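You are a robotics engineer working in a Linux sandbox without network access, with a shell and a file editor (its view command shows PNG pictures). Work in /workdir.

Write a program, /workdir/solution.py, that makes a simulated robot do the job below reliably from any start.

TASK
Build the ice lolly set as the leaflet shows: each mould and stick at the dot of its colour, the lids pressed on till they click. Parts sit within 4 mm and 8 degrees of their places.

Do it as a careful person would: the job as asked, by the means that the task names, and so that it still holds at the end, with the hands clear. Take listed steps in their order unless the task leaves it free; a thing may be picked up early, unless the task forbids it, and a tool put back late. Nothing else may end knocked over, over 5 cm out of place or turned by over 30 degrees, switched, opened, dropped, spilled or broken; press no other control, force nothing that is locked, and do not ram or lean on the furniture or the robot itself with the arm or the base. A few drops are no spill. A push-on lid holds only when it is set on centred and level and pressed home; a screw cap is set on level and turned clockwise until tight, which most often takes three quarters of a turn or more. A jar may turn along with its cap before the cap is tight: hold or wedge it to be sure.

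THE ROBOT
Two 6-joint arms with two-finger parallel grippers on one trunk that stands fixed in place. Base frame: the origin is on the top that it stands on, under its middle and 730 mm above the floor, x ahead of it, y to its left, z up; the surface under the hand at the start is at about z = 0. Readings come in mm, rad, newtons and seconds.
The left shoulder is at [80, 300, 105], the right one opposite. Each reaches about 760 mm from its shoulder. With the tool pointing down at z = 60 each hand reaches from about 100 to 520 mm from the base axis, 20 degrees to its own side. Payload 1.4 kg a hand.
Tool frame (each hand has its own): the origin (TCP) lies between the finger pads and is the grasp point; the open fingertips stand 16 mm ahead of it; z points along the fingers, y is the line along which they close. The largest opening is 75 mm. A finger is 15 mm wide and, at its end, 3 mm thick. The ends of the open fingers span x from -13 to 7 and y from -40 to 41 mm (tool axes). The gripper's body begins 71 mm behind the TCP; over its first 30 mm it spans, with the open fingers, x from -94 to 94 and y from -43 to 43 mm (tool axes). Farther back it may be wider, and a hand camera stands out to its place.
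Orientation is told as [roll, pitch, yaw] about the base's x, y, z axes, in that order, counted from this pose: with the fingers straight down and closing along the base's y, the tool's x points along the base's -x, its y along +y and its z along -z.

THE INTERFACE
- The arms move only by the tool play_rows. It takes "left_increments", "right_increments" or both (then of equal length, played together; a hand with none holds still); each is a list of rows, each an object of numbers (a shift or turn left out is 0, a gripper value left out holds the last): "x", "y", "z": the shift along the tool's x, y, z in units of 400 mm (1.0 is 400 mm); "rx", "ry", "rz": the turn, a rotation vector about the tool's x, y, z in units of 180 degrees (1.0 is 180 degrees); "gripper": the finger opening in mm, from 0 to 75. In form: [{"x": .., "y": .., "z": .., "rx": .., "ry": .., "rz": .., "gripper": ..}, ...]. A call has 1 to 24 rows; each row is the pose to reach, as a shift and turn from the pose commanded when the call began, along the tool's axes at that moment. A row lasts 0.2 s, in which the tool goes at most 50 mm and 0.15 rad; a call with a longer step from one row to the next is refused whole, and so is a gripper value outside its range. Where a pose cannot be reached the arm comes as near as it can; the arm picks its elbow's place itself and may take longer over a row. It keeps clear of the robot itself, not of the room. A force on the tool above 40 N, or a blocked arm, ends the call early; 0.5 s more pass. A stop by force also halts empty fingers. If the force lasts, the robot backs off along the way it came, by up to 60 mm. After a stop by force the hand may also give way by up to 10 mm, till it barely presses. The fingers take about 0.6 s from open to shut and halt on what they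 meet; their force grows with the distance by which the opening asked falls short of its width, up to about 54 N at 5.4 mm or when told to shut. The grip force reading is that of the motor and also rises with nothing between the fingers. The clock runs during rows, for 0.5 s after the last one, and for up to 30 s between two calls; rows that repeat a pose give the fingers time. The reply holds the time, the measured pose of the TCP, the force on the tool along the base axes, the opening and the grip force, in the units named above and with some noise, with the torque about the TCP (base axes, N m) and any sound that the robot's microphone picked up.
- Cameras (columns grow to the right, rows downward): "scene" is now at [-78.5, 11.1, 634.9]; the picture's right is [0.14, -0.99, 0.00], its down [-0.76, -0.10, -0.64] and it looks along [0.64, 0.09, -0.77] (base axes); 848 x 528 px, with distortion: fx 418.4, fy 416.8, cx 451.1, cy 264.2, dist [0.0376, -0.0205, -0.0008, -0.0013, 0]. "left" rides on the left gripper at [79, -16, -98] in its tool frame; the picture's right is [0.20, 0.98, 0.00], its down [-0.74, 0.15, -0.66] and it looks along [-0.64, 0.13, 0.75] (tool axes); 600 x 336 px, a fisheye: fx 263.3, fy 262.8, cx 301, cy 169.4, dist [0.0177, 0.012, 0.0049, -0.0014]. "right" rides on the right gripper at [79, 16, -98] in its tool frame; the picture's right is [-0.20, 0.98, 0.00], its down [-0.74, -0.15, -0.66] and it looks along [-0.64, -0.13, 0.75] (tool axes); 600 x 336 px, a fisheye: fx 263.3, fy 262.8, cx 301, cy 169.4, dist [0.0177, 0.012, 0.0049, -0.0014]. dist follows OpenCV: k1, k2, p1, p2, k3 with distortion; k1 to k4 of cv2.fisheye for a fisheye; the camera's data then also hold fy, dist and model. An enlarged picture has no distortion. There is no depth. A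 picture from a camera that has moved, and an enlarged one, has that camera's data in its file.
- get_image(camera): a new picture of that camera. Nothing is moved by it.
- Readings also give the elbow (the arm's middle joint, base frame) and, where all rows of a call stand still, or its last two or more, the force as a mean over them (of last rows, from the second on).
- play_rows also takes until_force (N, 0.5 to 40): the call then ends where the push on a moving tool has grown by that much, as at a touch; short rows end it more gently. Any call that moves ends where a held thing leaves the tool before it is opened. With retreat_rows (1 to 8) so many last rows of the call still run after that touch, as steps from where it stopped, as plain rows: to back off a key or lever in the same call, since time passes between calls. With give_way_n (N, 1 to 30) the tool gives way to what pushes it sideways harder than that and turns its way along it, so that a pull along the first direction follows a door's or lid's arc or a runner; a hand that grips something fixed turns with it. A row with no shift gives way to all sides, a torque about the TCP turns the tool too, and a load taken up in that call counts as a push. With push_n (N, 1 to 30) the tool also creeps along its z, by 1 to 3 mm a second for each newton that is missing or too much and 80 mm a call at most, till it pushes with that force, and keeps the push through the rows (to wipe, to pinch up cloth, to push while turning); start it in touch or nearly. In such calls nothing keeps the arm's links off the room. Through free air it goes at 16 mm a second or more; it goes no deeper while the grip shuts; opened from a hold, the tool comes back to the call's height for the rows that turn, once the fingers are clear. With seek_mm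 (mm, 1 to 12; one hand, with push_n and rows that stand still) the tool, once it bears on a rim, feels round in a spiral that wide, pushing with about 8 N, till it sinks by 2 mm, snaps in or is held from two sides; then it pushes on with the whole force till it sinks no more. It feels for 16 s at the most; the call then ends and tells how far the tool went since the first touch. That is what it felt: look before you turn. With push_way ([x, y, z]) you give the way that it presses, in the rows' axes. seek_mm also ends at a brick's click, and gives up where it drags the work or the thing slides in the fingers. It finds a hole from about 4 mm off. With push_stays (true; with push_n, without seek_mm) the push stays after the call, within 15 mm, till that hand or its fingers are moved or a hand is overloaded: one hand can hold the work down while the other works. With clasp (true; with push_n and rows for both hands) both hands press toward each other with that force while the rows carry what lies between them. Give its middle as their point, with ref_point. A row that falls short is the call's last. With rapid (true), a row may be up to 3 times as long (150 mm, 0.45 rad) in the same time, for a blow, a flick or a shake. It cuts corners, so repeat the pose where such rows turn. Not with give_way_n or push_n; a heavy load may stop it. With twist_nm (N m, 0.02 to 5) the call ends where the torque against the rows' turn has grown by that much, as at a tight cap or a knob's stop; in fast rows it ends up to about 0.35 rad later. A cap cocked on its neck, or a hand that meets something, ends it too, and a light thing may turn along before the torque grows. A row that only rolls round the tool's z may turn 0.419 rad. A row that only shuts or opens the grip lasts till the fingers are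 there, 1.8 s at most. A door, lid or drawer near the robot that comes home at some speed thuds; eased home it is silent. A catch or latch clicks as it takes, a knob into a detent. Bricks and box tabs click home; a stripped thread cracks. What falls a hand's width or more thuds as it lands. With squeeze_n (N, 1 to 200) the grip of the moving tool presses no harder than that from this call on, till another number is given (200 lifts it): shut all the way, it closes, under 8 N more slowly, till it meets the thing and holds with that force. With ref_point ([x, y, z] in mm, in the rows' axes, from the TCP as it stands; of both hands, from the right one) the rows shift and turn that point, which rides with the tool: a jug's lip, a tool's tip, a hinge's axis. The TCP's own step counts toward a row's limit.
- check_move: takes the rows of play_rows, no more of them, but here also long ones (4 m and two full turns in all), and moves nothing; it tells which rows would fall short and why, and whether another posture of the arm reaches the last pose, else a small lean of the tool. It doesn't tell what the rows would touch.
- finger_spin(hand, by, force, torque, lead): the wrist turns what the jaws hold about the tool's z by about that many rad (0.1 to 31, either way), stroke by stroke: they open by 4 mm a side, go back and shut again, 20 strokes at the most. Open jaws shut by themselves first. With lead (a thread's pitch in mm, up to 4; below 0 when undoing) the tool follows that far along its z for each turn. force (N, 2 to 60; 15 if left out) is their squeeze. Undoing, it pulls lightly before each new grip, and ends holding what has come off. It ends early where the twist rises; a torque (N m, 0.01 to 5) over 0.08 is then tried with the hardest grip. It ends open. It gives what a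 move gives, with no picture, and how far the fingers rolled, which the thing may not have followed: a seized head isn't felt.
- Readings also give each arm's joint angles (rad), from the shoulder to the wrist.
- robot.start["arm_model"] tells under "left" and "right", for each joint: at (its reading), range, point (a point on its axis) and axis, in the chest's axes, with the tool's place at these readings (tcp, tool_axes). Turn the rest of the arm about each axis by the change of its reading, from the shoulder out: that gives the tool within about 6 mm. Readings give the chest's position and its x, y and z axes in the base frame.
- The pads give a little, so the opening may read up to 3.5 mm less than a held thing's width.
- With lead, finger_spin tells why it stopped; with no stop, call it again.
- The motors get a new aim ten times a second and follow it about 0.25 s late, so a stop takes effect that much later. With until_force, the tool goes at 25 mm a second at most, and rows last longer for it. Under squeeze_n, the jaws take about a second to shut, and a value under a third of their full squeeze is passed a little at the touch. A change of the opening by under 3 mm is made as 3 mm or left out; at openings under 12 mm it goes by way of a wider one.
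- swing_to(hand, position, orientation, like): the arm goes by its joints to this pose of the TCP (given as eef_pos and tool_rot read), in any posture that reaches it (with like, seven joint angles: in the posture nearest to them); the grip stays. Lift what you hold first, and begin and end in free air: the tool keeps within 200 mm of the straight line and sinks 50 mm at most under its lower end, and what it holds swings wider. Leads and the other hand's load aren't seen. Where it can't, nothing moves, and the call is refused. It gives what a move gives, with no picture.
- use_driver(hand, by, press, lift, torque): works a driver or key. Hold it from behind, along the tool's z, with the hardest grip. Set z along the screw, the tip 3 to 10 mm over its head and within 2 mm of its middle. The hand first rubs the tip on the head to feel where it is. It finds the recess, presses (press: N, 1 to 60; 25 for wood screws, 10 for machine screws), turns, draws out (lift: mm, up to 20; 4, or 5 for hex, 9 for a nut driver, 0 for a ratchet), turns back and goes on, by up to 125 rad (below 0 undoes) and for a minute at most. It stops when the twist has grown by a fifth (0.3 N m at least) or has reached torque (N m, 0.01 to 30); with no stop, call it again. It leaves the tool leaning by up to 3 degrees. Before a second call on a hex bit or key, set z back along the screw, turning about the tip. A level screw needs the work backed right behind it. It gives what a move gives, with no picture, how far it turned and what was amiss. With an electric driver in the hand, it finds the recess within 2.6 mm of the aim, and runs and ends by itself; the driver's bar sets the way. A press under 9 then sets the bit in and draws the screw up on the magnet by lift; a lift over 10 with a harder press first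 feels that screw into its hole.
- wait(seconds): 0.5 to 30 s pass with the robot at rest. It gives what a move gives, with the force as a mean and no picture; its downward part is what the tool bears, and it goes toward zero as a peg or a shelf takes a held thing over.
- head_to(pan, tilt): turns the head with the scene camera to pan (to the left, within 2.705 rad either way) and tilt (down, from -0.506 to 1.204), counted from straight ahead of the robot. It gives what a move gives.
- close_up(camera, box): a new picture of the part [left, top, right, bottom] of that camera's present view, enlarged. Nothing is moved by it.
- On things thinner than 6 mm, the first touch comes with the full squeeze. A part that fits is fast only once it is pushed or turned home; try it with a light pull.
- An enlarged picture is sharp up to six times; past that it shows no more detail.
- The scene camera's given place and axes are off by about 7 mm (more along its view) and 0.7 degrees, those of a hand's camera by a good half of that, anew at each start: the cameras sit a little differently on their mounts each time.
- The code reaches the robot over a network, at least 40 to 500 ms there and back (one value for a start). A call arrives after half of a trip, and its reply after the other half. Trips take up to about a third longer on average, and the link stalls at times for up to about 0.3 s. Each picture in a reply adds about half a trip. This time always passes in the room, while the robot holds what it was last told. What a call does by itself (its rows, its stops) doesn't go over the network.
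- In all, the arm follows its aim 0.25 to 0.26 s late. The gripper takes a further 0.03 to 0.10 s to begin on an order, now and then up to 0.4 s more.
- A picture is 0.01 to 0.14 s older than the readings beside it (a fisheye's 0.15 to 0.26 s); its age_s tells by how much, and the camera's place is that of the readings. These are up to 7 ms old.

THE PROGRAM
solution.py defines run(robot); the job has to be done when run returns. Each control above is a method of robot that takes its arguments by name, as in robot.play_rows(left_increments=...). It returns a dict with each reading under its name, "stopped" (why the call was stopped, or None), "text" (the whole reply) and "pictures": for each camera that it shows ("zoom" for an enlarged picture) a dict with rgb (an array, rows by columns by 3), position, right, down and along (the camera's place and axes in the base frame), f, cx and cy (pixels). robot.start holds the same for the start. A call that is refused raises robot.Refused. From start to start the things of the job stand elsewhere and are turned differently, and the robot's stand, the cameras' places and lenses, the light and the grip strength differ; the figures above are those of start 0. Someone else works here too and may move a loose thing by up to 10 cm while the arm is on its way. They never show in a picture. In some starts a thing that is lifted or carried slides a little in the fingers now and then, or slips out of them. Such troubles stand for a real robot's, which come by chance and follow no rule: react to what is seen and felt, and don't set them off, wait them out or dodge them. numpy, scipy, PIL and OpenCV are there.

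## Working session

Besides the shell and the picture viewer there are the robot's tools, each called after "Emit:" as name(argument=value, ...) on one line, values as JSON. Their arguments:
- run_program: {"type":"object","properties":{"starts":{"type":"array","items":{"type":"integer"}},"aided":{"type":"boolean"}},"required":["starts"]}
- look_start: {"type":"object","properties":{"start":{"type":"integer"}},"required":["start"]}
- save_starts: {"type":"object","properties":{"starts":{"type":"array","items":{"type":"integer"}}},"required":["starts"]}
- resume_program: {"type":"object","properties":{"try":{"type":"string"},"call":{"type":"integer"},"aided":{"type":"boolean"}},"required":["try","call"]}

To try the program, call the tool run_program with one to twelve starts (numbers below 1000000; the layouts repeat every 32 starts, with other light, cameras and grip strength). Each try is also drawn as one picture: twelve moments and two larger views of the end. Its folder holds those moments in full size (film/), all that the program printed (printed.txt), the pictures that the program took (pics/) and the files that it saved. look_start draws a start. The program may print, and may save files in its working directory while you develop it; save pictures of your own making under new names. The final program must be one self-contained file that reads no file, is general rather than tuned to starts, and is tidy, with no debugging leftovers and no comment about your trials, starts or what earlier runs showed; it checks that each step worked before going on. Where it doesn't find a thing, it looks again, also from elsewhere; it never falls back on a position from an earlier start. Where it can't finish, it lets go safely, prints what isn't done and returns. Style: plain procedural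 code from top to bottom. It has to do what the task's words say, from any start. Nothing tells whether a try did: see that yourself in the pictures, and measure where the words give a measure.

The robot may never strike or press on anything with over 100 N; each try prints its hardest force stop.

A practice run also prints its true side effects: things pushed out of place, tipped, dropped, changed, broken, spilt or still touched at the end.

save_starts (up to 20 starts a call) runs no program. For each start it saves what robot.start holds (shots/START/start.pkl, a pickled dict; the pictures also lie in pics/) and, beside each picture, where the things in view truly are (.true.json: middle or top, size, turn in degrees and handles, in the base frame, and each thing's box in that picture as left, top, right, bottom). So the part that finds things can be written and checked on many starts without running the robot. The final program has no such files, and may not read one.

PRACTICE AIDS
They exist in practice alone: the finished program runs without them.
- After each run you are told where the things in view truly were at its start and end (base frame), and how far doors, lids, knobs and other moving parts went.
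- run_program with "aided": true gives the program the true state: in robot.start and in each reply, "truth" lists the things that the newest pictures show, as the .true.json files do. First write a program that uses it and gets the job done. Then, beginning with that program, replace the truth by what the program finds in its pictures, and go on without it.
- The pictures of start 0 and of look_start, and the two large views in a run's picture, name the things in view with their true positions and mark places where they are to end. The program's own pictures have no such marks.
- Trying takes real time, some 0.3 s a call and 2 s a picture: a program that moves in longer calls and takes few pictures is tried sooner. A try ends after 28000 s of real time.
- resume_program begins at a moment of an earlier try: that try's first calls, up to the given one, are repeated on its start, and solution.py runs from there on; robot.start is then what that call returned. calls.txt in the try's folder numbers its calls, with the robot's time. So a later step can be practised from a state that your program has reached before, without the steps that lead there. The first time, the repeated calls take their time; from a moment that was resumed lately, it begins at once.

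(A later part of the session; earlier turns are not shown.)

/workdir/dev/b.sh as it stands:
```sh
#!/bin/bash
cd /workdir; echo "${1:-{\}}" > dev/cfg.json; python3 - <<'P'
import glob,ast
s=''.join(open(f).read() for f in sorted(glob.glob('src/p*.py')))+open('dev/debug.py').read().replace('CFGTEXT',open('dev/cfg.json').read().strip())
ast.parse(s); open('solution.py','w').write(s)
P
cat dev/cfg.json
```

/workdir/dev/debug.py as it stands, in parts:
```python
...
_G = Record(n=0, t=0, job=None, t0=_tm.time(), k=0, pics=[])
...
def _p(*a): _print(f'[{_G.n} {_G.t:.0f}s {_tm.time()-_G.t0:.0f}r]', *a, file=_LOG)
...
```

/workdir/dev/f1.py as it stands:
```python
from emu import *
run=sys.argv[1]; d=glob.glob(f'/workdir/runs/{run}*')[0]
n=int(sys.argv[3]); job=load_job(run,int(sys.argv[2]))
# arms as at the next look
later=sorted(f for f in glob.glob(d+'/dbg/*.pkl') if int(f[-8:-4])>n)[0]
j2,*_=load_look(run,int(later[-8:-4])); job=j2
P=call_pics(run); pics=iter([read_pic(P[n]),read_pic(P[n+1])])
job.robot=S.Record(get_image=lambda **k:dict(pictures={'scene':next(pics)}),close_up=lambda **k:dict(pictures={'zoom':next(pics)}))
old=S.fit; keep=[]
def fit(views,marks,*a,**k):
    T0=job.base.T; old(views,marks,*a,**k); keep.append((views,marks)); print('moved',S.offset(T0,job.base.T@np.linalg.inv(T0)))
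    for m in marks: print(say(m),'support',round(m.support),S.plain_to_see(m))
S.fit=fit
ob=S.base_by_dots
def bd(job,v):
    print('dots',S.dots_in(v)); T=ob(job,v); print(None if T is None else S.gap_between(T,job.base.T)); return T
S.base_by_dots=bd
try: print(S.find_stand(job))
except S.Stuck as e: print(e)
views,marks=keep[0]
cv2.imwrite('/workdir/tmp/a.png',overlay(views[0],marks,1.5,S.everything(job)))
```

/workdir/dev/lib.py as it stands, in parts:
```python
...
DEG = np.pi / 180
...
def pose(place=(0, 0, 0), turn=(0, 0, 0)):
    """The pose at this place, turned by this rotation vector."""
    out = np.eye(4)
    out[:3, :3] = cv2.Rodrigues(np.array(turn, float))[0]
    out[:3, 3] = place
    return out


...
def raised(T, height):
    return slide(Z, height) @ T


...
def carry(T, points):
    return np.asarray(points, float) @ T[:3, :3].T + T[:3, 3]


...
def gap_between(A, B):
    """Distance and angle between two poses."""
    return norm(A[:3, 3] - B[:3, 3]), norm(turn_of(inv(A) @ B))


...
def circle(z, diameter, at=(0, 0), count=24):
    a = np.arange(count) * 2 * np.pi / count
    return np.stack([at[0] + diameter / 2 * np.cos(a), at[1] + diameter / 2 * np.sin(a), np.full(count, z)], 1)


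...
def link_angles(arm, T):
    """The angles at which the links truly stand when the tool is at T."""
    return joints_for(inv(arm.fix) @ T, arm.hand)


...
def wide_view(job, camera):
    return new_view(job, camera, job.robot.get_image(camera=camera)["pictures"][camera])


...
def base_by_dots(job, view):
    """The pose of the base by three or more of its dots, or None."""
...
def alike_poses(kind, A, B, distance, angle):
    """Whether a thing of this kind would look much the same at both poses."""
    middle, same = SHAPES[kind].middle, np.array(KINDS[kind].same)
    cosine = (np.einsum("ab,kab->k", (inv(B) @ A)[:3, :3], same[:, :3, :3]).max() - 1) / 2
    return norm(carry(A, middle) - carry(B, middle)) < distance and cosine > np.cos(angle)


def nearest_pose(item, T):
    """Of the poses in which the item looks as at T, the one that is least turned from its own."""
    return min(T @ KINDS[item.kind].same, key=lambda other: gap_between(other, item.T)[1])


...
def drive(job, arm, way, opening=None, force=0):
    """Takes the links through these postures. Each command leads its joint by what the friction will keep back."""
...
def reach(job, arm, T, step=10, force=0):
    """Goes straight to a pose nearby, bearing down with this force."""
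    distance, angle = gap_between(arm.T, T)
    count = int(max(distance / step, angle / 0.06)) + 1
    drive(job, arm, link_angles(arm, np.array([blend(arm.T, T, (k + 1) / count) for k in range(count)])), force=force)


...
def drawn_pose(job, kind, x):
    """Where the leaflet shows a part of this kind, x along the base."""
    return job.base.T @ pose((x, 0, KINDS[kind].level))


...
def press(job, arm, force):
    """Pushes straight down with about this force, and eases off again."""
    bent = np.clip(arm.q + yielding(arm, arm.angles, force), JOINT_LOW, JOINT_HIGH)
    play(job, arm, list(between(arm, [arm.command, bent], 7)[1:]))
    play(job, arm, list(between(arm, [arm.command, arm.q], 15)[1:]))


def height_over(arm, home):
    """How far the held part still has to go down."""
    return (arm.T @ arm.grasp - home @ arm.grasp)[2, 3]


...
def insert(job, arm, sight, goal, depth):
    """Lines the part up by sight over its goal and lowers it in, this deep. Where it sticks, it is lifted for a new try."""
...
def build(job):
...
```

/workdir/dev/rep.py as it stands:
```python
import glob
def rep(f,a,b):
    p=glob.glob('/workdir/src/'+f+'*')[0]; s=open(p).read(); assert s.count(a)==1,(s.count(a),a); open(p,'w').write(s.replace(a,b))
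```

```bash
cd /workdir; grep -n "PLAN white lid" -A45 runs/056_start141/log.txt | sed -n 1,110p | cut -c1-260
```

```text
230:[360 375s 411r] PLAN white lid [189.5 187.3   7.5] yaw 87.3 tilt 0.0 m 1.00/189 x 60 right cost 3.9 skew 0 tilt 23 ['48 [-6.1  0.  20.1] [ 0.4  0.  -0.9]'] 
231-[360 375s 411r]     route left 48 gaps 29 29 29 [ 0.  -0.6  1.2  1.4  0.   0. ]
232-[361 380s 412r]     route right 78 gaps 22 22 27 [1.3 0.7 1.1 0.9 0.1 0.2]
233-[365 389s 417r]     settle (3, 2) x 2 z 57.1 left [ 0.3 -1.4 -0.7] 0.2deg F [ 1.   2.1 -0.9]
234-[367 389s 419r]   look come_to hand [-0.4 -0.2 -3.7  0.  -0.1  0. ] | [-0.4 -0.4  0.7  0.4  0.4  0. ] | lid 0.93/320
235-[369 391s 420r]     settle (1.5, 3) x 2 z 44.7 left [ 0.2 -0.2  1.1] 0.1deg F [-1.4 -1.4 -1.3]
236-[372 393s 421r]     settle (1.1, 4) x 3 z 20.7 left [ 0.2  0.1 -0.2] 0.1deg F [0.2 1.3 0.4]
237-[373 395s 422r]     fingers 0 45 -> 47.0 43.8
238-[376 397s 425r]   look see_held hand [-0.6 -0.4 -0.2  0.   0.  -0. ] | [-0.7  0.6  1.8 -0.4 -0.9 -0. ] | lid 0.80/180
239-[376 397s 425r]     route right 46 gaps 35 24 24 [0.5 0.7 0.9 1.4 0.4 1.2]
240-[379 401s 431r]   stand [ 0.   0.2  0.  -0.  -0.  -0. ] 0.26
241-[381 401s 434r]   look aim hand [-0.4  1.2 -0.6 -0.2 -0.2  0.1] | [ 0.2  0.2 -0.4  0.1  0.3 -0. ] [ 0.1 -0.2  0.   0.  -0.   0. ] | lid 0.70/221 base 0.50/539 deck 0.96/1025 mould 0.88/221 mould 0.79/158
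242-[382 403s 435r]     settle (2, 2) x 1 z 122.5 left [ 0.8  1.6 -0.2] 0.3deg F [8.  4.6 2.6]
243-[385 406s 436r]     settle (1.2, 3) x 3 z 113.5 left [1.4 1.8 1.6] 0.4deg F [ 0.1 -0.6  0.9]
244-[387 406s 439r]   look aim hand [-1.   0.6 -0.1 -0.   0.   0.2] | [-0.   0.  -0.   0.   0.2 -0. ] [ 0. -0.  0.  0.  0.  0.] | lid 0.73/229 base 0.42/570 deck 0.96/972 mould 0.80/130 mould 0.87/173
245-[391 409s 442r]     settle (0.6, 7) x 4 z 110.4 left [ 0.  -0.3 -0.9] 0.2deg F [-1.2 -0.3  0.7]
246-[394 413s 445r]     press 8 moved [ 0.   0.2 -0.7] high 0.6 clicks 0
247-[395 416s 449r]    TEXT ['heard: snap']
248-[396 418s 450r]     press 22 moved [-0.7 -0.  -1.2] high -0.6 clicks 1
249-[397 419s 451r]     fingers 57.0 -> 57.0 0.0
250-[400 420s 454r]   look place hand [ 0.2  0.  -1.6  0.1  0.1  0. ] | [-0.2 -0.1  0.9  0.3 -0.2 -0.4] | lid 0.98/326 mould 0.77/100
251-[400 420s 454r] PLACED white lid [436.  -52.5  89.4] yaw -257.5 tilt 0.4 m 0.98/326 off [-0.3 -0.1  0.9]
252:[402 420s 456r] PLAN white lid [345.1 215.7  16.5] yaw -0.1 tilt 0.0 m 0.96/198 x 20 left cost 3.6 skew 0 tilt 34 ['48 [-8.2  0.  19.2] [ 0.6  0.  -0.8]'] 
253-[402 420s 456r]     route right 50 gaps 33 27 27 [ 0.  -0.6  1.2  1.4  0.   0. ]
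254-[403 425s 458r]     route left 39 gaps 26 17 17 [-0.3 -0.3  2.3  0.5  0.2  0.3]
255-[405 430s 460r]     settle (3, 2) x 1 z 65.2 left [ 0.4 -0.7 -0. ] 0.5deg F [-0.3  0.9  1. ]
256-[407 430s 462r]   look come_to hand [ 2.5 -1.7 -1.7 -0.  -0.1  0.1] | [-0.9 -0.2  0.6  0.1  0.1  0.1] | lid 0.97/374
257-[409 432s 463r]     settle (1.5, 3) x 2 z 52.8 left [ 0.7 -0.1  0.2] 0.2deg F [-0.8  1.  -0.6]
258-[412 435s 464r]     settle (1.1, 4) x 3 z 28.8 left [0.1 0.2 0.3] 0.2deg F [-0.2 -0.5 -1.5]
259-[413 436s 465r]     fingers 0 45 -> 47.0 43.4
260-[416 438s 469r]   look see_held hand [-0.9  0.1 -0.2  0.1  0.  -0.1] | [-1.6  1.7  0.7 -0.2 -0.9  0.3] | lid 0.78/240
261-[416 438s 469r]     route left 44 gaps 21 21 22 [-0.6  0.5  1.3  1.  -0.4 -0.6]
262-[419 443s 475r]   stand [-0.1  0.1  0.  -0.  -0.   0.1] 0.27
263-[421 443s 478r]   look aim hand [-2.1 -0.8 -1.4 -0.2 -0.1 -0.2] | [-0.1  0.   0.2  0.2  0.   0.1] [-0.2  0.1  0.   0.  -0.  -0.1] | lid 0.87/193 base 0.23/450 deck 1.00/747 mould 0.76/88 mould 0.86/184 mould 0.88/248 lid 0.97/156
264-[422 445s 479r]     settle (2, 2) x 1 z 119.7 left [-1.7 -0.7 -0.7] 0.2deg F [-2.8  2.3 -1.1]
265-[425 447s 481r]     settle (1.2, 3) x 3 z 110.7 left [-0.6 -0.2  1.4] 0.1deg F [-1.3  0.1 -1.7]
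266-[427 447s 483r]   look aim hand [-1.7  1.1 -1.   0.  -0.   0.1] | [ 0.   0.  -0.2 -0.  -0.   0. ] [ 0.1 -0.3  0.   0.  -0.   0. ] | lid 0.85/188 base 0.22/496 deck 0.98/729 mould 0.67/63 mould 0.75/103 mould 0.84/216 lid 0.99/201
267-[430 450s 485r]     settle (0.6, 7) x 3 z 107.6 left [0.1 0.  0.9] 0.1deg F [-0.6  0.5 -1.3]
268-[433 455s 490r]     press 8 moved [ 0.8 -0.   0.1] high 1.3 clicks 1
269-[434 459s 493r]    TEXT ['heard: snap']
270-[435 461s 495r]     press 22 moved [-1.3  0.3 -2.3] high -1.0 clicks 2
271-[436 462s 496r]     fingers 57.0 -> 57.0 0.1
272-[439 463s 498r]   look place hand [-1.1  0.6 -0.7 -0.1  0.   0. ] | [-0.  -0.  -0.3 -0.1 -0.1 -0.1] | lid 0.99/311 mould 0.70/95
273-[439 463s 499r] PLACED white lid [427.1 -12.6  88.2] yaw -77.2 tilt 0.2 m 0.99/311 off [-1.   0.3 -0.3]
274:[441 463s 501r] PLAN white lid [399.2 215.9  16.5] yaw 0.1 tilt 0.0 m 0.96/194 x -20 left cost 2.9 skew 0 tilt 21 ['48 [-5.6  0.  19.3] [ 0.4  0.  -0.9]'] 
275-[441 463s 501r]     route left 44 gaps 32 15 15 [-0.2  0.1  1.9  0.8  0.1  0.2]
276-[443 469s 503r]     settle (3, 2) x 1 z 65.3 left [-0.1 -0.1 -0.1] 0.1deg F [0.5 0.2 1.5]
277-[445 469s 505r]   look come_to hand [ 1.8 -1.7 -1.5  0.  -0.1  0. ] | [-0.7 -0.1  0.5  0.   0.1 -0.1] | lid 0.98/382
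278-[447 471s 506r]     settle (1.5, 3) x 2 z 52.8 left [ 0.7  0.8 -0.3] 0.1deg F [ 0.3 -0.5  0.5]
279-[450 474s 507r]     settle (1.1, 4) x 3 z 28.8 left [0.6 0.8 0. ] 0.1deg F [-2.   0.3  0. ]
280-[451 476s 508r]     fingers 0 45 -> 47.0 43.3
281-[454 478s 512r]   look see_held hand [ 0.4 -0.1  0.9 -0.  -0.1  0.1] | [ 2.2  0.1 -4.9 -0.1  2.   0.3] | lid 0.82/288
282-[454 478s 512r]     route left 43 gaps 23 19 19 [-0.6  0.5  1.2  1.1 -0.3 -0.7]
283-[457 482s 517r]   stand [-0.  0.  0.  0. -0.  0.] 0.26
284-[459 482s 520r]   look aim hand [-2.2  0.3 -0.6 -0.3 -0.1  0.1] | [-0.4  0.4 -0.4 -0.2 -4.3 -0.5] [-0.1 -0.1  0.   0.   0.   0. ] | lid 0.76/203 base 0.41/662 deck 0.96/1084 mould 0.66/75 mould 0.83/190 mould 0.86/283 lid 0.99/137
285-[460 484s 522r]     settle (2, 2) x 1 z 116.3 left [-0.2  1.1  1.4] 0.3deg F [-6.1  5.5 -3.1]
286-[462 486s 523r]     settle (1.2, 3) x 2 z 107.3 left [-0.5  0.7  0.1] 0.2deg F [ 4.1 -2.   0.6]
287-[464 486s 527r]   look aim hand [-1.7  0.7 -0.8  0.2  0.  -0.1] | [ 0.   0.  -0.1  0.  -0.6 -0. ] [ 0.1  0.   0.   0.   0.  -0. ] | lid 0.56/201 base 0.36/665 deck 0.96/986 mould 0.58/60 mould 0.73/113 mould 0.84/284 lid 0.97/172
288-[466 488s 528r]     settle (1.2, 3) x 2 z 110.7 left [-0.6 -0.6 -0.2] 0.2deg F [-3.9  1.3 -1.7]
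289-[468 488s 531r]   look aim hand [-2.4  0.8 -0.3  0.1 -0.  -0.1] | [-0.3  0.1  0.4 -0.1  0.4  0. ] [-0.   0.1  0.   0.   0.   0. ] | lid 0.69/175 base 0.35/661 deck 0.98/960 mould 0.57/60 mould 0.78/115 mould 0.85/281 lid 0.99/185
290-[475 495s 536r]     settle (0.6, 7) x 7 z 107.9 left [-0.5 -0.3  0.7] 0.0deg F [-0.8  0.1 -1. ]
291-[478 498s 539r]     press 8 moved [-0.3  0.3 -0.3] high 5.4 clicks 2
292-[481 500s 543r]   look aim hand [-0.4  1.9  0.3 -0.2 -0.   0.2] | [-0.3  0.5  0.5 -0.1 -0.1 -0.1] [ 0.1 -0.4  0.   0.   0.   0. ] | lid 0.85/172 base 0.39/650 deck 0.97/1093 mould 0.60/71 mould 0.82/203 mould 0.87/280 lid 1.00/142
293-[483 502s 544r]     settle (2, 2) x 2 z 120.3 left [1.2 1.2 1.5] 0.3deg F [ 1.8 -1.9  0.1]
294-[486 504s 546r]     settle (1.2, 3) x 3 z 111.3 left [0.7 0.2 2.3] 0.3deg F [ 1.6 -0.3 -0.9]
295-[488 504s 548r]   look aim hand [-2.1  0.5 -0.4  0.2  0.1 -0.1] | [-0.3  0.   0.4 -0.  -0.2 -0. ] [-0.1  0.3  0.   0.  -0.  -0. ] | lid 0.62/174 base 0.36/664 deck 0.98/983 mould 0.63/60 mould 0.72/106 mould 0.84/282 lid 0.96/184
296-[495 511s 553r]     settle (0.6, 7) x 7 z 108.5 left [ 0.2 -0.8 -0.9] 0.1deg F [ 3.1 -1.5  1.6]
297-[498 515s 556r]     press 8 moved [-0.5  1.3  0.2] high 4.8 clicks 2
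298-[501 516s 560r]   look aim hand [-0.7  2.2  0.7 -0.2 -0.   0.2] | [0.  0.2 0.1 0.1 0.1 0. ] [ 0.2 -0.3  0.   0.   0.   0. ] | lid 0.77/170 base 0.40/648 deck 0.97/1099 mould 0.60/69 mould 0.82/206 mould 0.88/280 lid 0.99/142
299-[502 518s 561r]     settle (2, 2) x 1 z 120.5 left [ 0.1 -0.4  2. ] 0.0deg F [-2.5  2.6 -1.5]
300-[503 519s 562r]     settle (1.2, 3) x 1 z 111.5 left [ 0.5 -0.6  0.3] 0.2deg F [ 5.3 -2.6  1.2]
301-[505 519s 564r]   look aim hand [-1.4  1.2 -0.3  0.2  0.1 -0. ] | [-0.3  0.   0.4 -0.  -0.  -0. ] [-0.   0.2  0.   0.  -0.  -0. ] | lid 0.67/179 base 0.34/657 deck 0.98/973 mould 0.58/60 mould 0.76/114 mould 0.87/282 lid 0.99/185
302-[512 525s 569r]     settle (0.6, 7) x 7 z 108.8 left [-0.1 -0.2  0. ] 0.1deg F [ 2.7 -2.4  0.6]
303-[515 529s 572r]     press 8 moved [-0.7  1.6 -0. ] high 4.9 clicks 2
304-[516 530s 573r] FAILED white lid [417.1  25.7 115.7] yaw -77.1 tilt 0.5 m 0.67/179 off [-0.6 -0.8 27.2]
305-[516 530s 573r] PRINT Trying again: the white lid does not go in
306-[519 532s 576r]   look see_held hand [-1.3  1.6 -0.2 -0.  -0.   0. ] | [ 0.2  0.2 -0.2  0.4  0.   0.4] | lid 0.79/177
307-[519 532s 576r]     route left 2 gaps 22 21 21 [-0.6  0.5  1.1  1.2 -0.2 -0.7]
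308-[522 533s 579r]   stand [ 0.   0.3  0.  -0.   0.  -0. ] 0.28
309-[524 533s 582r]   look aim hand [-2.2  0.6 -1.1 -0.1 -0.1  0.1] | [-0.1 -0.  -0.   0.1  0.2  0.1] [-0.1 -0.2  0.   0.   0.   0. ] | lid 0.72/187 base 0.40/662 deck 0.98/1100 mould 0.64/76 mould 0.83/207 mould 0.85/283 lid 1.00/139
310-[525 535s 583r]     settle (2, 2) x 1 z 120.6 left [ 1.6  0.3 -1. ] 0.4deg F [ 2.4 -2.8  2.1]
311-[528 537s 585r]     settle (1.2, 3) x 3 z 111.6 left [1.1 0.1 0.6] 0.3deg F [-3.2  2.  -2.5]
312-[530 537s 587r]   look aim hand [-1.8  0.6 -0.4  0.1  0.1 -0.1] | [-0.2  0.   0.2 -0.   0.  -0. ] [-0. -0.  0.  0. -0.  0.] | lid 0.71/182 base 0.34/660 deck 0.99/969 mould 0.60/60 mould 0.78/110 mould 0.85/280 lid 0.98/180
313-[537 544s 592r]     settle (0.6, 7) x 7 z 108.9 left [ 0.   0.3 -1.9] 0.3deg F [-0.9  1.1  1. ]
314-[540 548s 595r]     press 8 moved [0.3 0.5 0.9] high 5.2 clicks 2
315-[543 549s 599r]   look aim hand [-1.9  1.5  0.  -0.2 -0.1  0.1] | [ 0.4  0.1 -0.6  0.1  0.4  0.1] [ 0.1 -0.1  0.   0.   0.   0. ] | lid 0.82/177 base 0.40/658 deck 0.98/1108 mould 0.63/69 mould 0.85/204 mould 0.86/282 lid 0.99/139
316-[544 550s 600r]     settle (2, 2) x 1 z 120.5 left [-0.8 -0.5 -0.6] 0.1deg F [ 2.8 -2.4  2.5]
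317-[545 551s 600r]     settle (1.2, 3) x 1 z 111.5 left [ 0.  -0.8  1.4] 0.5deg F [ 5.2 -2.8  2.3]
318-[547 551s 603r]   look aim hand [-0.9  0.7 -0.1  0.3  0.1 -0.1] | [-0.3 -0.   0.5  0.  -0.2  0. ] [-0.1 -0.1  0.   0.  -0.   0. ] | lid 0.75/172 base 0.34/655 deck 0.98/980 mould 0.62/60 mould 0.81/103 mould 0.84/279 lid 0.98/183
319-[554 557s 607r]     settle (0.6, 7) x 7 z 108.8 left [-0.6  0.1  0.7] 0.0deg F [ 3.2 -1.6  0. ]
--
349:[619 612s 677r] PLAN white lid [453.3 215.9  16.5] yaw 0.1 tilt 0.0 m 0.96/192 x -60 left cost 2.9 skew 0 tilt 16 ['48 [-5.1  0.  20.7] [ 0.3  0.  -1. ]'] 
350-[619 612s 677r]     route left 44 gaps 34 15 15 [-0.2  0.4  1.5  0.9  0.1  0.2]
351-[621 619s 680r]     settle (3, 2) x 1 z 66.7 left [ 1.8 -0.6  0.4] 0.4deg F [ 0.9 -0.7  1.4]
352-[623 619s 682r]   look come_to hand [ 1.7 -2.1 -1.4  0.1 -0.1 -0.1] | [-0.6 -0.   0.4  0.   0.1  0. ] | lid 0.98/332
353-[624 620s 683r]     settle (1.5, 3) x 1 z 54.1 left [ 0.5  0.8 -2.5] 0.2deg F [-0.2 -1.9  0.8]
354-[625 621s 683r]     settle (1.1, 4) x 1 z 30.1 left [ 0.1  0.7 -0.4] 0.1deg F [ 0.8 -1.1  1.2]
355-[626 623s 684r]     fingers 0 45 -> 47.0 43.2
356-[629 625s 688r]   look see_held hand [-1.2 -0.6  0.1  0.1 -0.  -0.1] | [-0.9  1.7 -0.7 -0.1  0.2 -0.1] | lid 0.90/264
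357-[629 625s 688r]     route left 44 gaps 21 21 21 [-0.6  0.5  1.2  1.2 -0.2 -0.8]
358-[632 629s 694r]   stand [ 0.  -0.   0.   0.  -0.   0.1] 0.27
359-[634 629s 697r]   look aim hand [-2.   0.2 -1.2 -0.2 -0.2  0. ] | [-0.4 -0.1  0.7 -0.3 -0.3 -0.2] [-0.1 -0.   0.   0.   0.  -0.1] | lid 0.72/188 base 0.38/582 deck 0.98/880 mould 0.68/55 mould 0.82/176 mould 0.87/273 lid 0.94/205
360-[635 631s 698r]     settle (2, 2) x 1 z 120.9 left [-1.1  0.2  0.5] 0.2deg F [-2.   1.9 -0.2]
361-[636 632s 698r]     settle (1.2, 3) x 1 z 111.9 left [ 0.1 -0.5  2.3] 0.4deg F [ 3.3 -2.3  1.6]
362-[638 632s 701r]   look aim hand [-1.   1.   0.7  0.  -0.1  0. ] | [ 0.2  0.  -0.3 -0.   0.1 -0. ] [ 0.1 -0.   0.   0.  -0.  -0. ] | lid 0.77/175 base 0.32/616 deck 0.98/838 mould 0.68/55 mould 0.70/122 mould 0.86/281 lid 0.96/182
363-[645 638s 706r]     settle (0.6, 7) x 7 z 108.7 left [-0.4 -0.4  0.3] 0.1deg F [-3.6  2.1 -2.1]
364-[648 642s 709r]     press 8 moved [-0.4  0.3  0.1] high 2.4 clicks 3
365-[649 644s 712r]    TEXT ['heard: snap']
366-[650 646s 714r]     press 22 moved [ 0.3  0.2 -1.4] high 0.9 clicks 4
367-[651 647s 714r]     fingers 57.0 -> 57.0 0.1
```

```bash
cd /workdir; cat dev/vv.py; python3 dev/vv.py 1 1500 056_start141:488,498,501,505; ls runs/056_start141/dbg | grep jpg | sed -n 50,70p
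```

```text
import sys,glob,cv2,mont
f=[]
for a in sys.argv[3:]:
    run,ns=a.split(':'); d=glob.glob(f'/workdir/runs/{run}')[0]
    f+=[glob.glob(f'{d}/dbg/{int(n):04d}_*.jpg')[0] for n in ns.split(',')]
mont.mont([cv2.imread(x) for x in f],int(sys.argv[1]),'/workdir/tmp/a.png',int(sys.argv[2]),[x.split('/')[-3][-7:]+' '+x.split('/')[-1] for x in f])
0439_place.jpg
0445_come_to.jpg
0454_see_held.jpg
0459_aim.jpg
0464_aim.jpg
0468_aim.jpg
0481_aim.jpg
0488_aim.jpg
0501_aim.jpg
0505_aim.jpg
0519_see_held.jpg
0524_aim.jpg
0530_aim.jpg
0543_aim.jpg
0547_aim.jpg
0560_aim.jpg
0567_aim.jpg
0576_see_held.jpg
0581_aim.jpg
0587_aim.jpg
0594_aim.jpgTraceback (most recent call last):
  File "/workdir/dev/vv.py", line 5, in <module>
    f+=[glob.glob(f'{d}/dbg/{int(n):04d}_*.jpg')[0] for n in ns.split(',')]
        ~~~~~~~~~~~~~~~~~~~~~~~~~~~~~~~~~~~~~~~~^^^
IndexError: list index out of range
```

View /workdir/tmp/a.png

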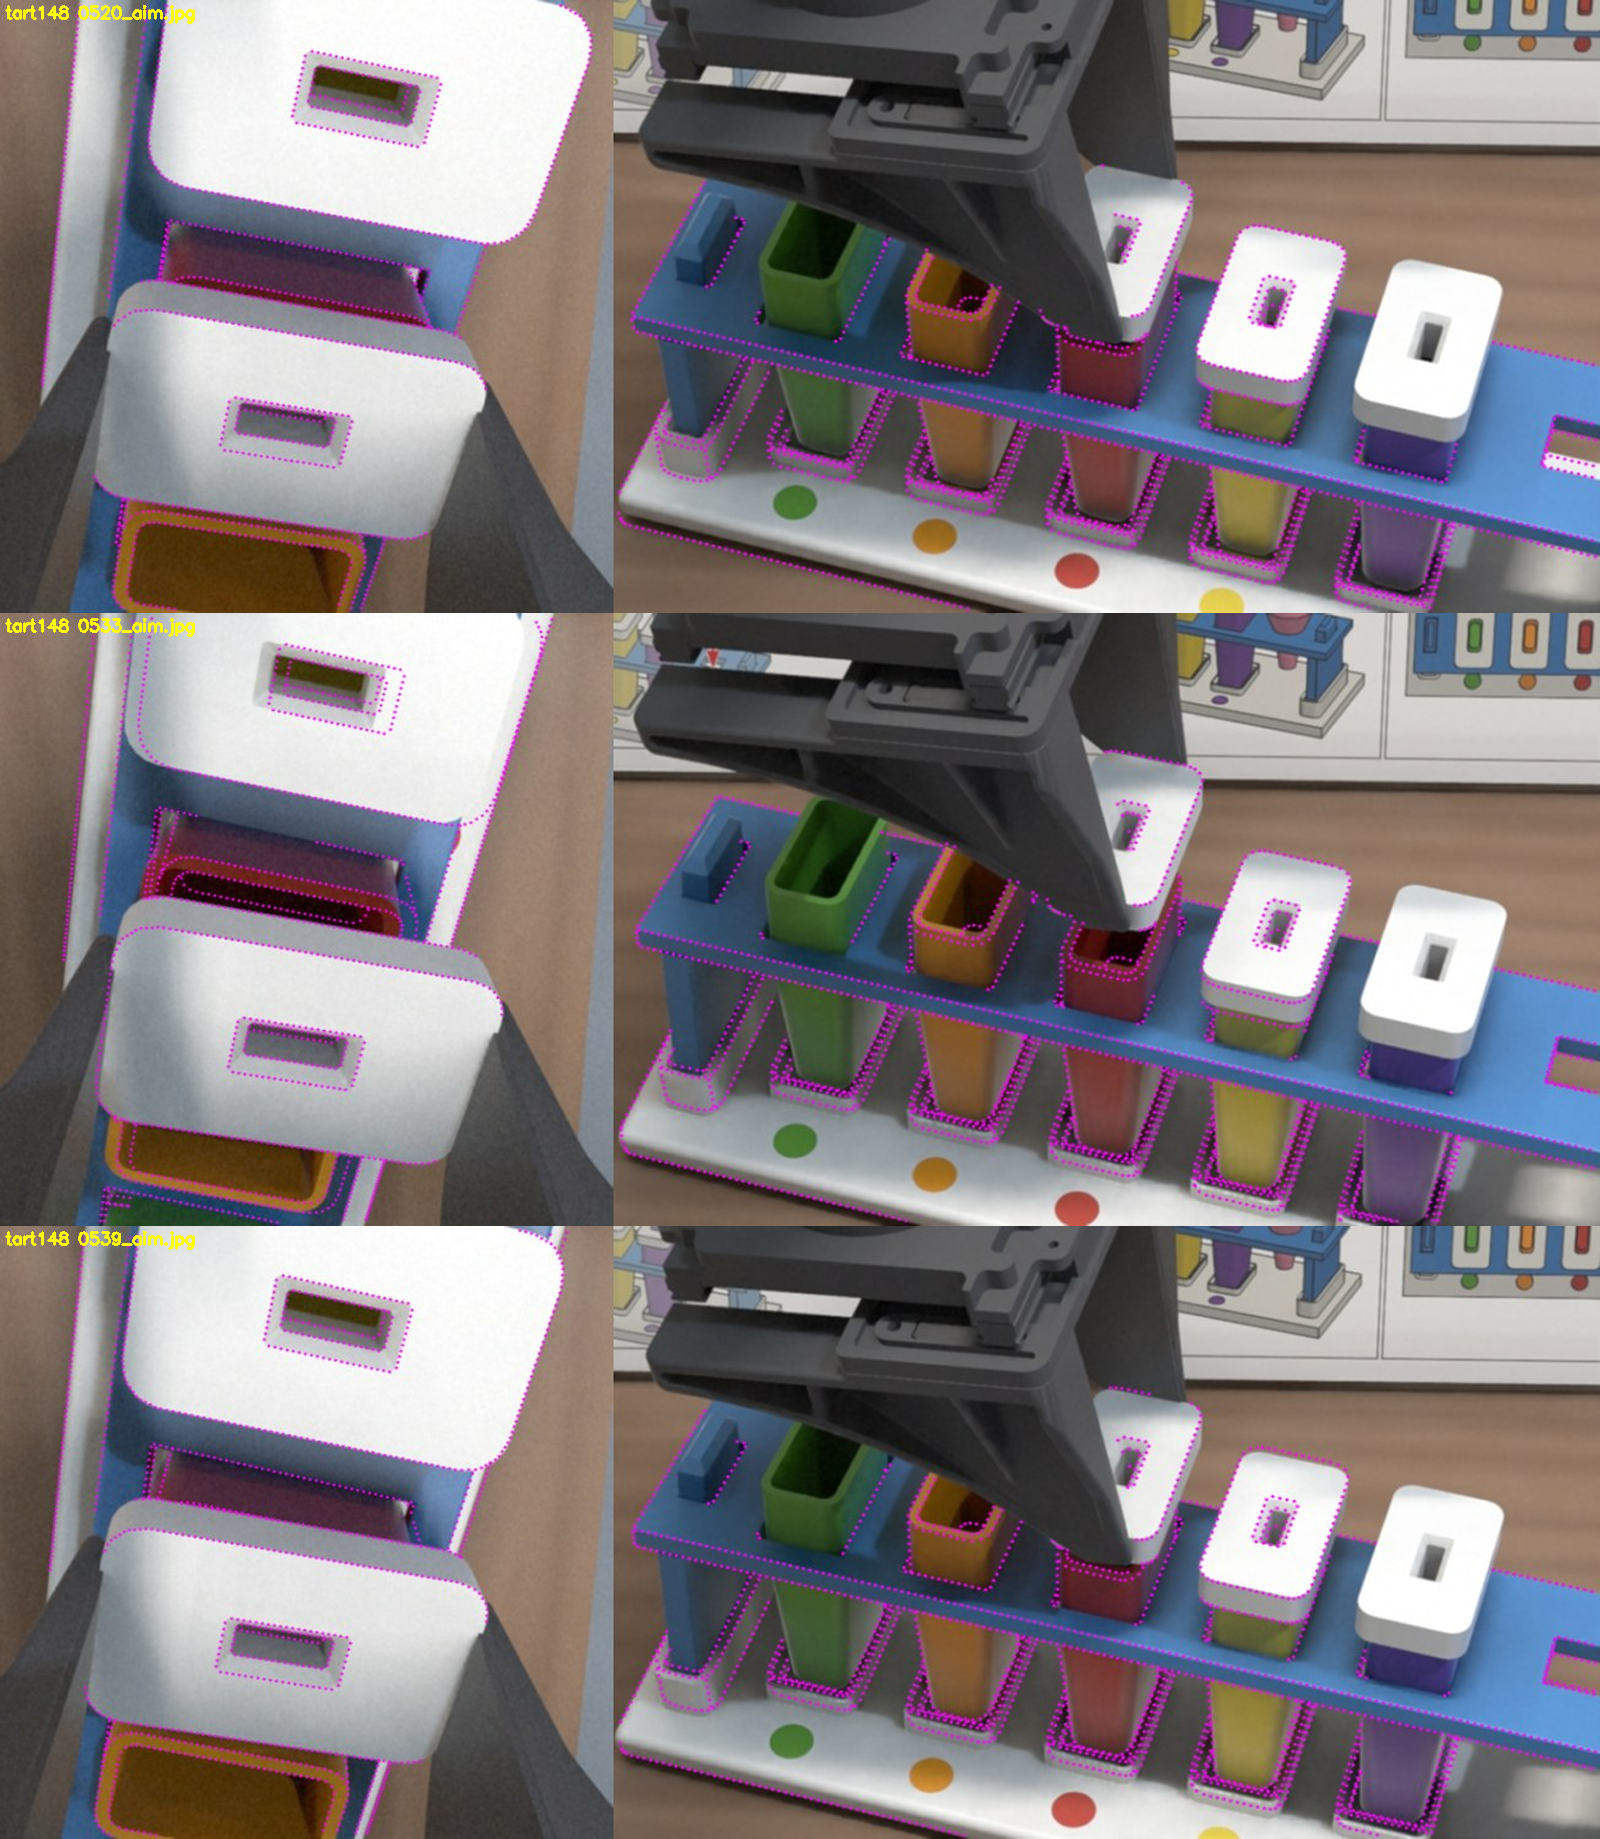

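```bash
cd /workdir; python3 dev/vv.py 1 1600 056_start141:488,501,505
```

```text
(no output)
```

View /workdir/tmp/a.png

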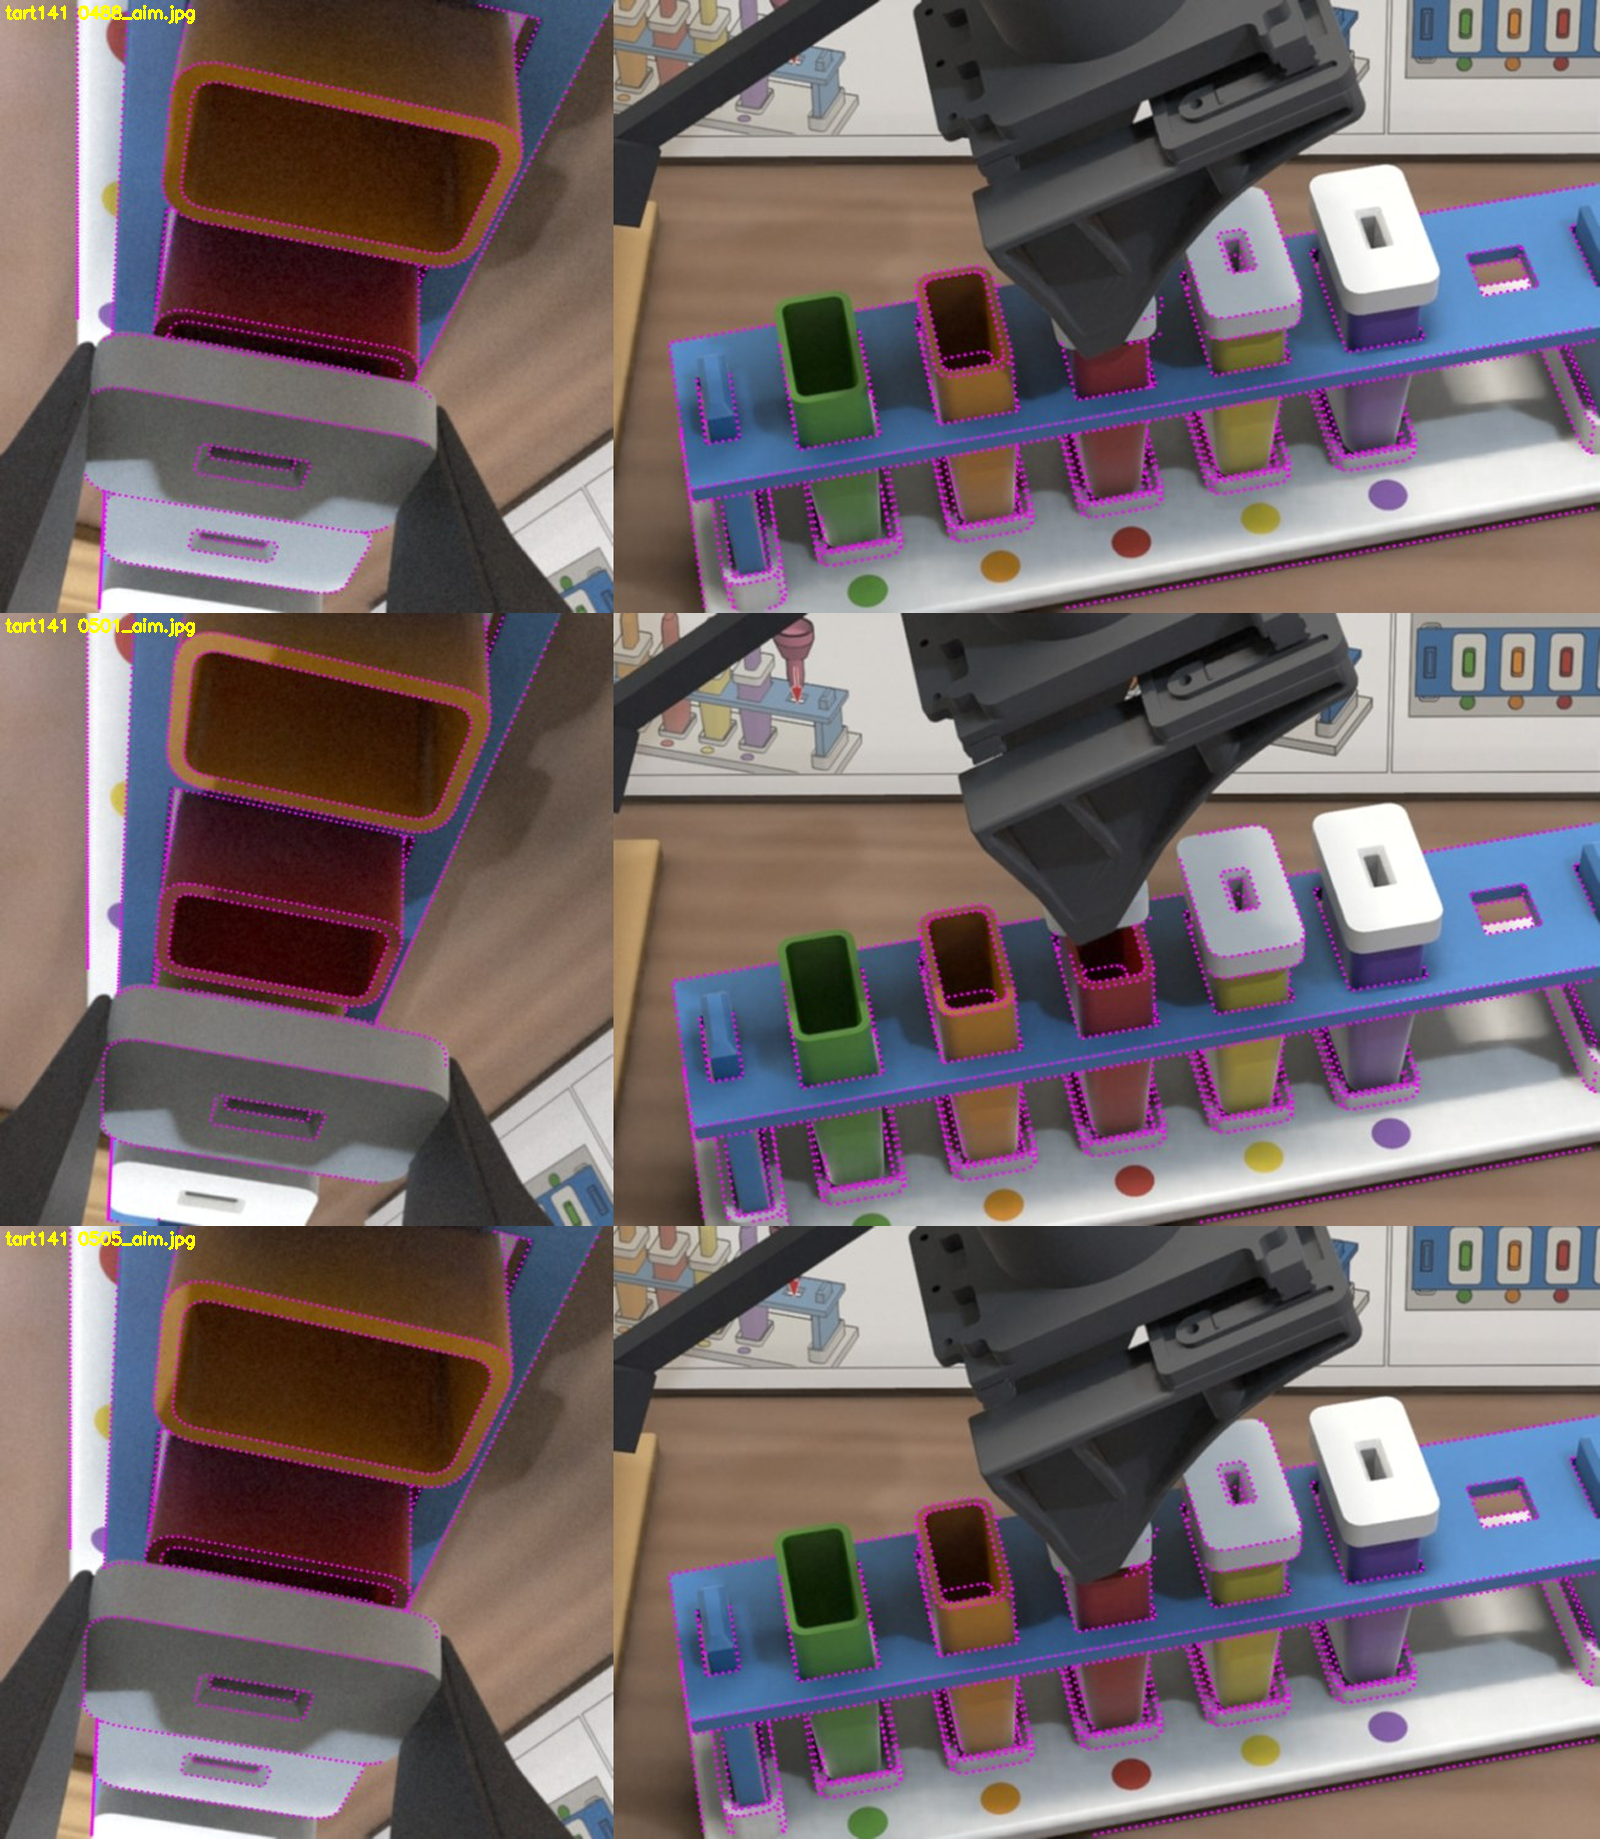

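```bash
cd /workdir; cp -r src src_bak9; python3 - <<'P'
import sys; sys.path.insert(0,'dev')
from rep import rep
rep('p8','''    T = base_by_dots(job, wide_view(job, "scene"))
    if T is not None and gap_between(T, before)[0] > 4:''','''    for item in stand[1:]:     # what leant under a push comes upright again
        drawn = nearest_pose(item, drawn_pose(job, item.kind, item.seat))
        if not alike_poses(item.kind, item.T, drawn, 2.2, 1.3 * DEG):
            item.T = drawn
    T = base_by_dots(job, wide_view(job, "scene"))
    if T is not None and gap_between(T, before)[0] > 4:''')
P
python3 dev/f1.py 056_start148 554 570 | tail -12
cat > dev/exp_rub.py <<'P'
def press_on(job, arm, home):
    clicks = job.clicks
    def where(tag):
        d = carry(inv(job.base.T), (arm.T @ arm.grasp)[:3, 3]) - carry(inv(job.base.T), (home @ arm.grasp)[:3, 3])
        _p('      at', tag, d, 'F', np.array(_G.last[arm.hand + '_force']))
    where('before')
    reach(job, arm, raised(home, -1), 3); where('down')
    for radius in (2.5, 4, 5.5):
        if height_over(arm, home) > 3.2:
            ring = [job.base.T @ pose(p) @ inv(job.base.T) @ home for p in circle(-1, 2 * radius, count=12)]
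            for k in range(4):
                drive(job, arm, link_angles(arm, np.array(ring[3 * k:3 * k + 3]))); where(f'r{radius} {circle(-1, 2 * radius, count=12)[3*k+2]}')
                if height_over(arm, home) < 3.2: break
            reach(job, arm, raised(home, -1), 3); where('back')
    for force in (8, 22, 31):
        if job.clicks == clicks and (force < 10 or height_over(arm, home) < 3.2):
            press(job, arm, force); where('pressed')
    return job.clicks > clicks
def experiment(job):
    build(job)
P
dev/b.sh '{"resume":"/workdir/runs/056_start141/job_439.pkl","exp":"/workdir/dev/exp_rub.py","until":"stick"}'; ls runs/056_start141/*.pkl runs/056_start142/*.pkl runs/056_start148/*.pkl runs/056_start161/*.pkl | tr '\n' ' ' | sed 's/runs\/056_//g'
```

```text
dots [('purple', array([599.8, -32.5,  12. ])), ('purple', array([364.5, -62.8,  12. ])), ('purple', array([647.7, -34.8,  12. ])), ('yellow', array([650.8, -17.6,  12. ])), ('yellow', array([376. , -24.3,  12. ])), ('yellow', array([625.1, -16.9,  12. ])), ('yellow', array([588.2, 158.1,  12. ])), ('red', array([606.5,  -1.3,  12. ])), ('red', array([656.4,  -1.5,  12. ])), ('red', array([387.4,  14.4,  12. ])), ('red', array([775.4, 173.5,  12. ])), ('red', array([591.8, 172.3,  12. ])), ('red', array([776.2,  -5.9,  12. ])), ('red', array([630. ,  -0.5,  12. ])), ('orange', array([398.9,  52.7,  12. ])), ('orange', array([596. , 186.5,  12. ])), ('orange', array([776.8,   9.2,  12. ])), ('green', array([410.5,  90.9,  12. ]))]
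(np.float64(4.103457007910853), np.float64(0.0046744926101145645))
moved [ 1.2 -0.4 -0.   0.   0.   0. ]
green dot [409.4  89.9  12.1] yaw -107 tilt 0 m 1.00 seen 32 support 32 True
orange dot [398.   51.6  12.1] yaw -107 tilt 0 m 1.00 seen 32 support 32 True
red dot [386.6  13.2  12.1] yaw -107 tilt 0 m 1.00 seen 31 support 31 True
yellow dot [375.2 -25.1  12.1] yaw -107 tilt 0 m 1.00 seen 32 support 32 True
purple dot [363.8 -63.4  12.1] yaw -107 tilt 0 m 1.00 seen 33 support 33 True
white base [412.5 -15.3  13. ] yaw -107 tilt 0 m 0.20 seen 771 support -295 False
blue deck [412.5 -15.3  65. ] yaw -107 tilt 0 m 0.95 seen 747 support 1111 True
True
{"resume":"/workdir/runs/056_start141/job_439.pkl","exp":"/workdir/dev/exp_rub.py","until":"stick"}
start141/job_113.pkl start141/job_144.pkl start141/job_179.pkl start141/job_216.pkl start141/job_254.pkl start141/job_290.pkl start141/job_323.pkl start141/job_358.pkl start141/job_400.pkl start141/job_439.pkl start141/job_617.pkl start141/job_654.pkl start141/job_697.pkl start141/job_735.pkl start141/job_767.pkl start141/job_808.pkl start141/job_81.pkl start141/job_846.pkl start141/job_881.pkl start141/job_919.pkl start141/job_952.pkl start141/looks.pkl start142/job_121.pkl start142/job_154.pkl start142/job_183.pkl start142/job_217.pkl start142/job_253.pkl start142/job_293.pkl start142/job_338.pkl start142/job_391.pkl start142/job_425.pkl start142/job_458.pkl start142/job_498.pkl start142/job_537.pkl start142/job_617.pkl start142/job_650.pkl start142/job_680.pkl start142/job_715.pkl start142/job_757.pkl start142/job_790.pkl start142/job_826.pkl start142/job_84.pkl start142/job_859.pkl start142/looks.pkl start148/job_1036.pkl start148/job_1080.pkl start148/job_1122.pkl start148/job_1164.pkl start148/job_117.pkl start148/job_147.pkl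 start148/job_183.pkl start148/job_219.pkl start148/job_254.pkl start148/job_292.pkl start148/job_327.pkl start148/job_369.pkl start148/job_406.pkl start148/job_496.pkl start148/job_554.pkl start148/job_602.pkl start148/job_644.pkl start148/job_689.pkl start148/job_731.pkl start148/job_772.pkl start148/job_814.pkl start148/job_82.pkl start148/job_860.pkl start148/job_907.pkl start148/job_948.pkl start148/job_995.pkl start148/looks.pkl start161/job_122.pkl start161/job_152.pkl start161/job_182.pkl start161/job_222.pkl start161/job_256.pkl start161/job_289.pkl start161/job_322.pkl start161/job_376.pkl start161/job_443.pkl start161/job_503.pkl start161/job_588.pkl start161/job_626.pkl start161/job_649.pkl start161/job_659.pkl start161/job_680.pkl start161/job_700.pkl start161/job_719.pkl start161/job_744.pkl start161/job_779.pkl start161/job_816.pkl start161/job_84.pkl start161/job_849.pkl start161/job_883.pkl start161/job_918.pkl start161/job_956.pkl start161/job_991.pkl start161/looks.pkl 
```

Emit:
resume_program(try="056_start141", call=439)

```text
start 141: the program ran to its end; ended at 607 s after 140 calls; force stops 0; side effects: none; picture: runs/057_start141/film.png
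truly, at the start (base frame, mm): lolly stand base middle [413.0, 6.0, 13.0], turned -77.0 degrees; end frame middle [416.0, -339.0, 43.0], turned 2.0 degrees; end frame middle [481.0, -336.0, 43.0], turned 2.0 degrees; mould deck middle [382.0, -244.0, 24.0], turned 2.0 degrees; lolly mould middle [390.0, 368.0, 47.0], turned 0.0 degrees; lolly stick middle [443.0, 294.0, 58.0], turned 0.0 degrees; lolly mould middle [566.0, 314.0, 38.0], turned 103.0 degrees; lolly stick middle [337.0, 294.0, 58.0], turned 0.0 degrees; lolly mould middle [341.0, 418.0, 38.0], turned -179.0 degrees; lolly stick middle [499.0, 294.0, 58.0], turned 0.0 degrees; lolly mould middle [476.0, 450.0, 38.0], turned -137.0 degrees; lolly stick middle [391.0, 294.0, 58.0], turned 0.0 degrees; lolly mould middle [282.0, 368.0, 47.0], turned 0.0 degrees; lolly stick middle [283.0, 294.0, 58.0], turned 0.0 degrees; lolly filler middle [601.0, -276.0, 32.0], turned -118.0 degrees; drip lid middle [336.0, 216.0, 17.0], turned 0.0 degrees
truly, at the end (base frame, mm): lolly stand base middle [413.0, 6.0, 13.0], turned -77.0 degrees; end frame middle [384.0, 135.0, 46.0], turned 103.0 degrees; end frame middle [443.0, -123.0, 46.0], turned 103.0 degrees; mould deck middle [413.0, 6.0, 65.0], turned -77.0 degrees; lolly mould middle [390.0, 103.0, 50.0], turned -77.0 degrees; lolly stick middle [443.0, 294.0, 58.0], turned 0.0 degrees; lolly mould middle [399.0, 65.0, 50.0], turned 103.0 degrees; lolly stick middle [337.0, 294.0, 58.0], turned 0.0 degrees; lolly mould middle [409.0, 26.0, 50.0], turned 103.0 degrees; lolly stick middle [499.0, 294.0, 58.0], turned 0.0 degrees; lolly mould middle [417.0, -13.0, 50.0], turned 103.0 degrees; lolly stick middle [389.0, 294.0, 58.0], turned 0.0 degrees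; lolly mould middle [426.0, -52.0, 50.0], turned -77.0 degrees; lolly stick middle [283.0, 294.0, 58.0], turned 0.0 degrees; lolly filler middle [601.0, -276.0, 32.0], turned -118.0 degrees; drip lid middle [417.0, -13.0, 89.0], turned -77.0 degrees
seated 13 calls 579 real 377
```

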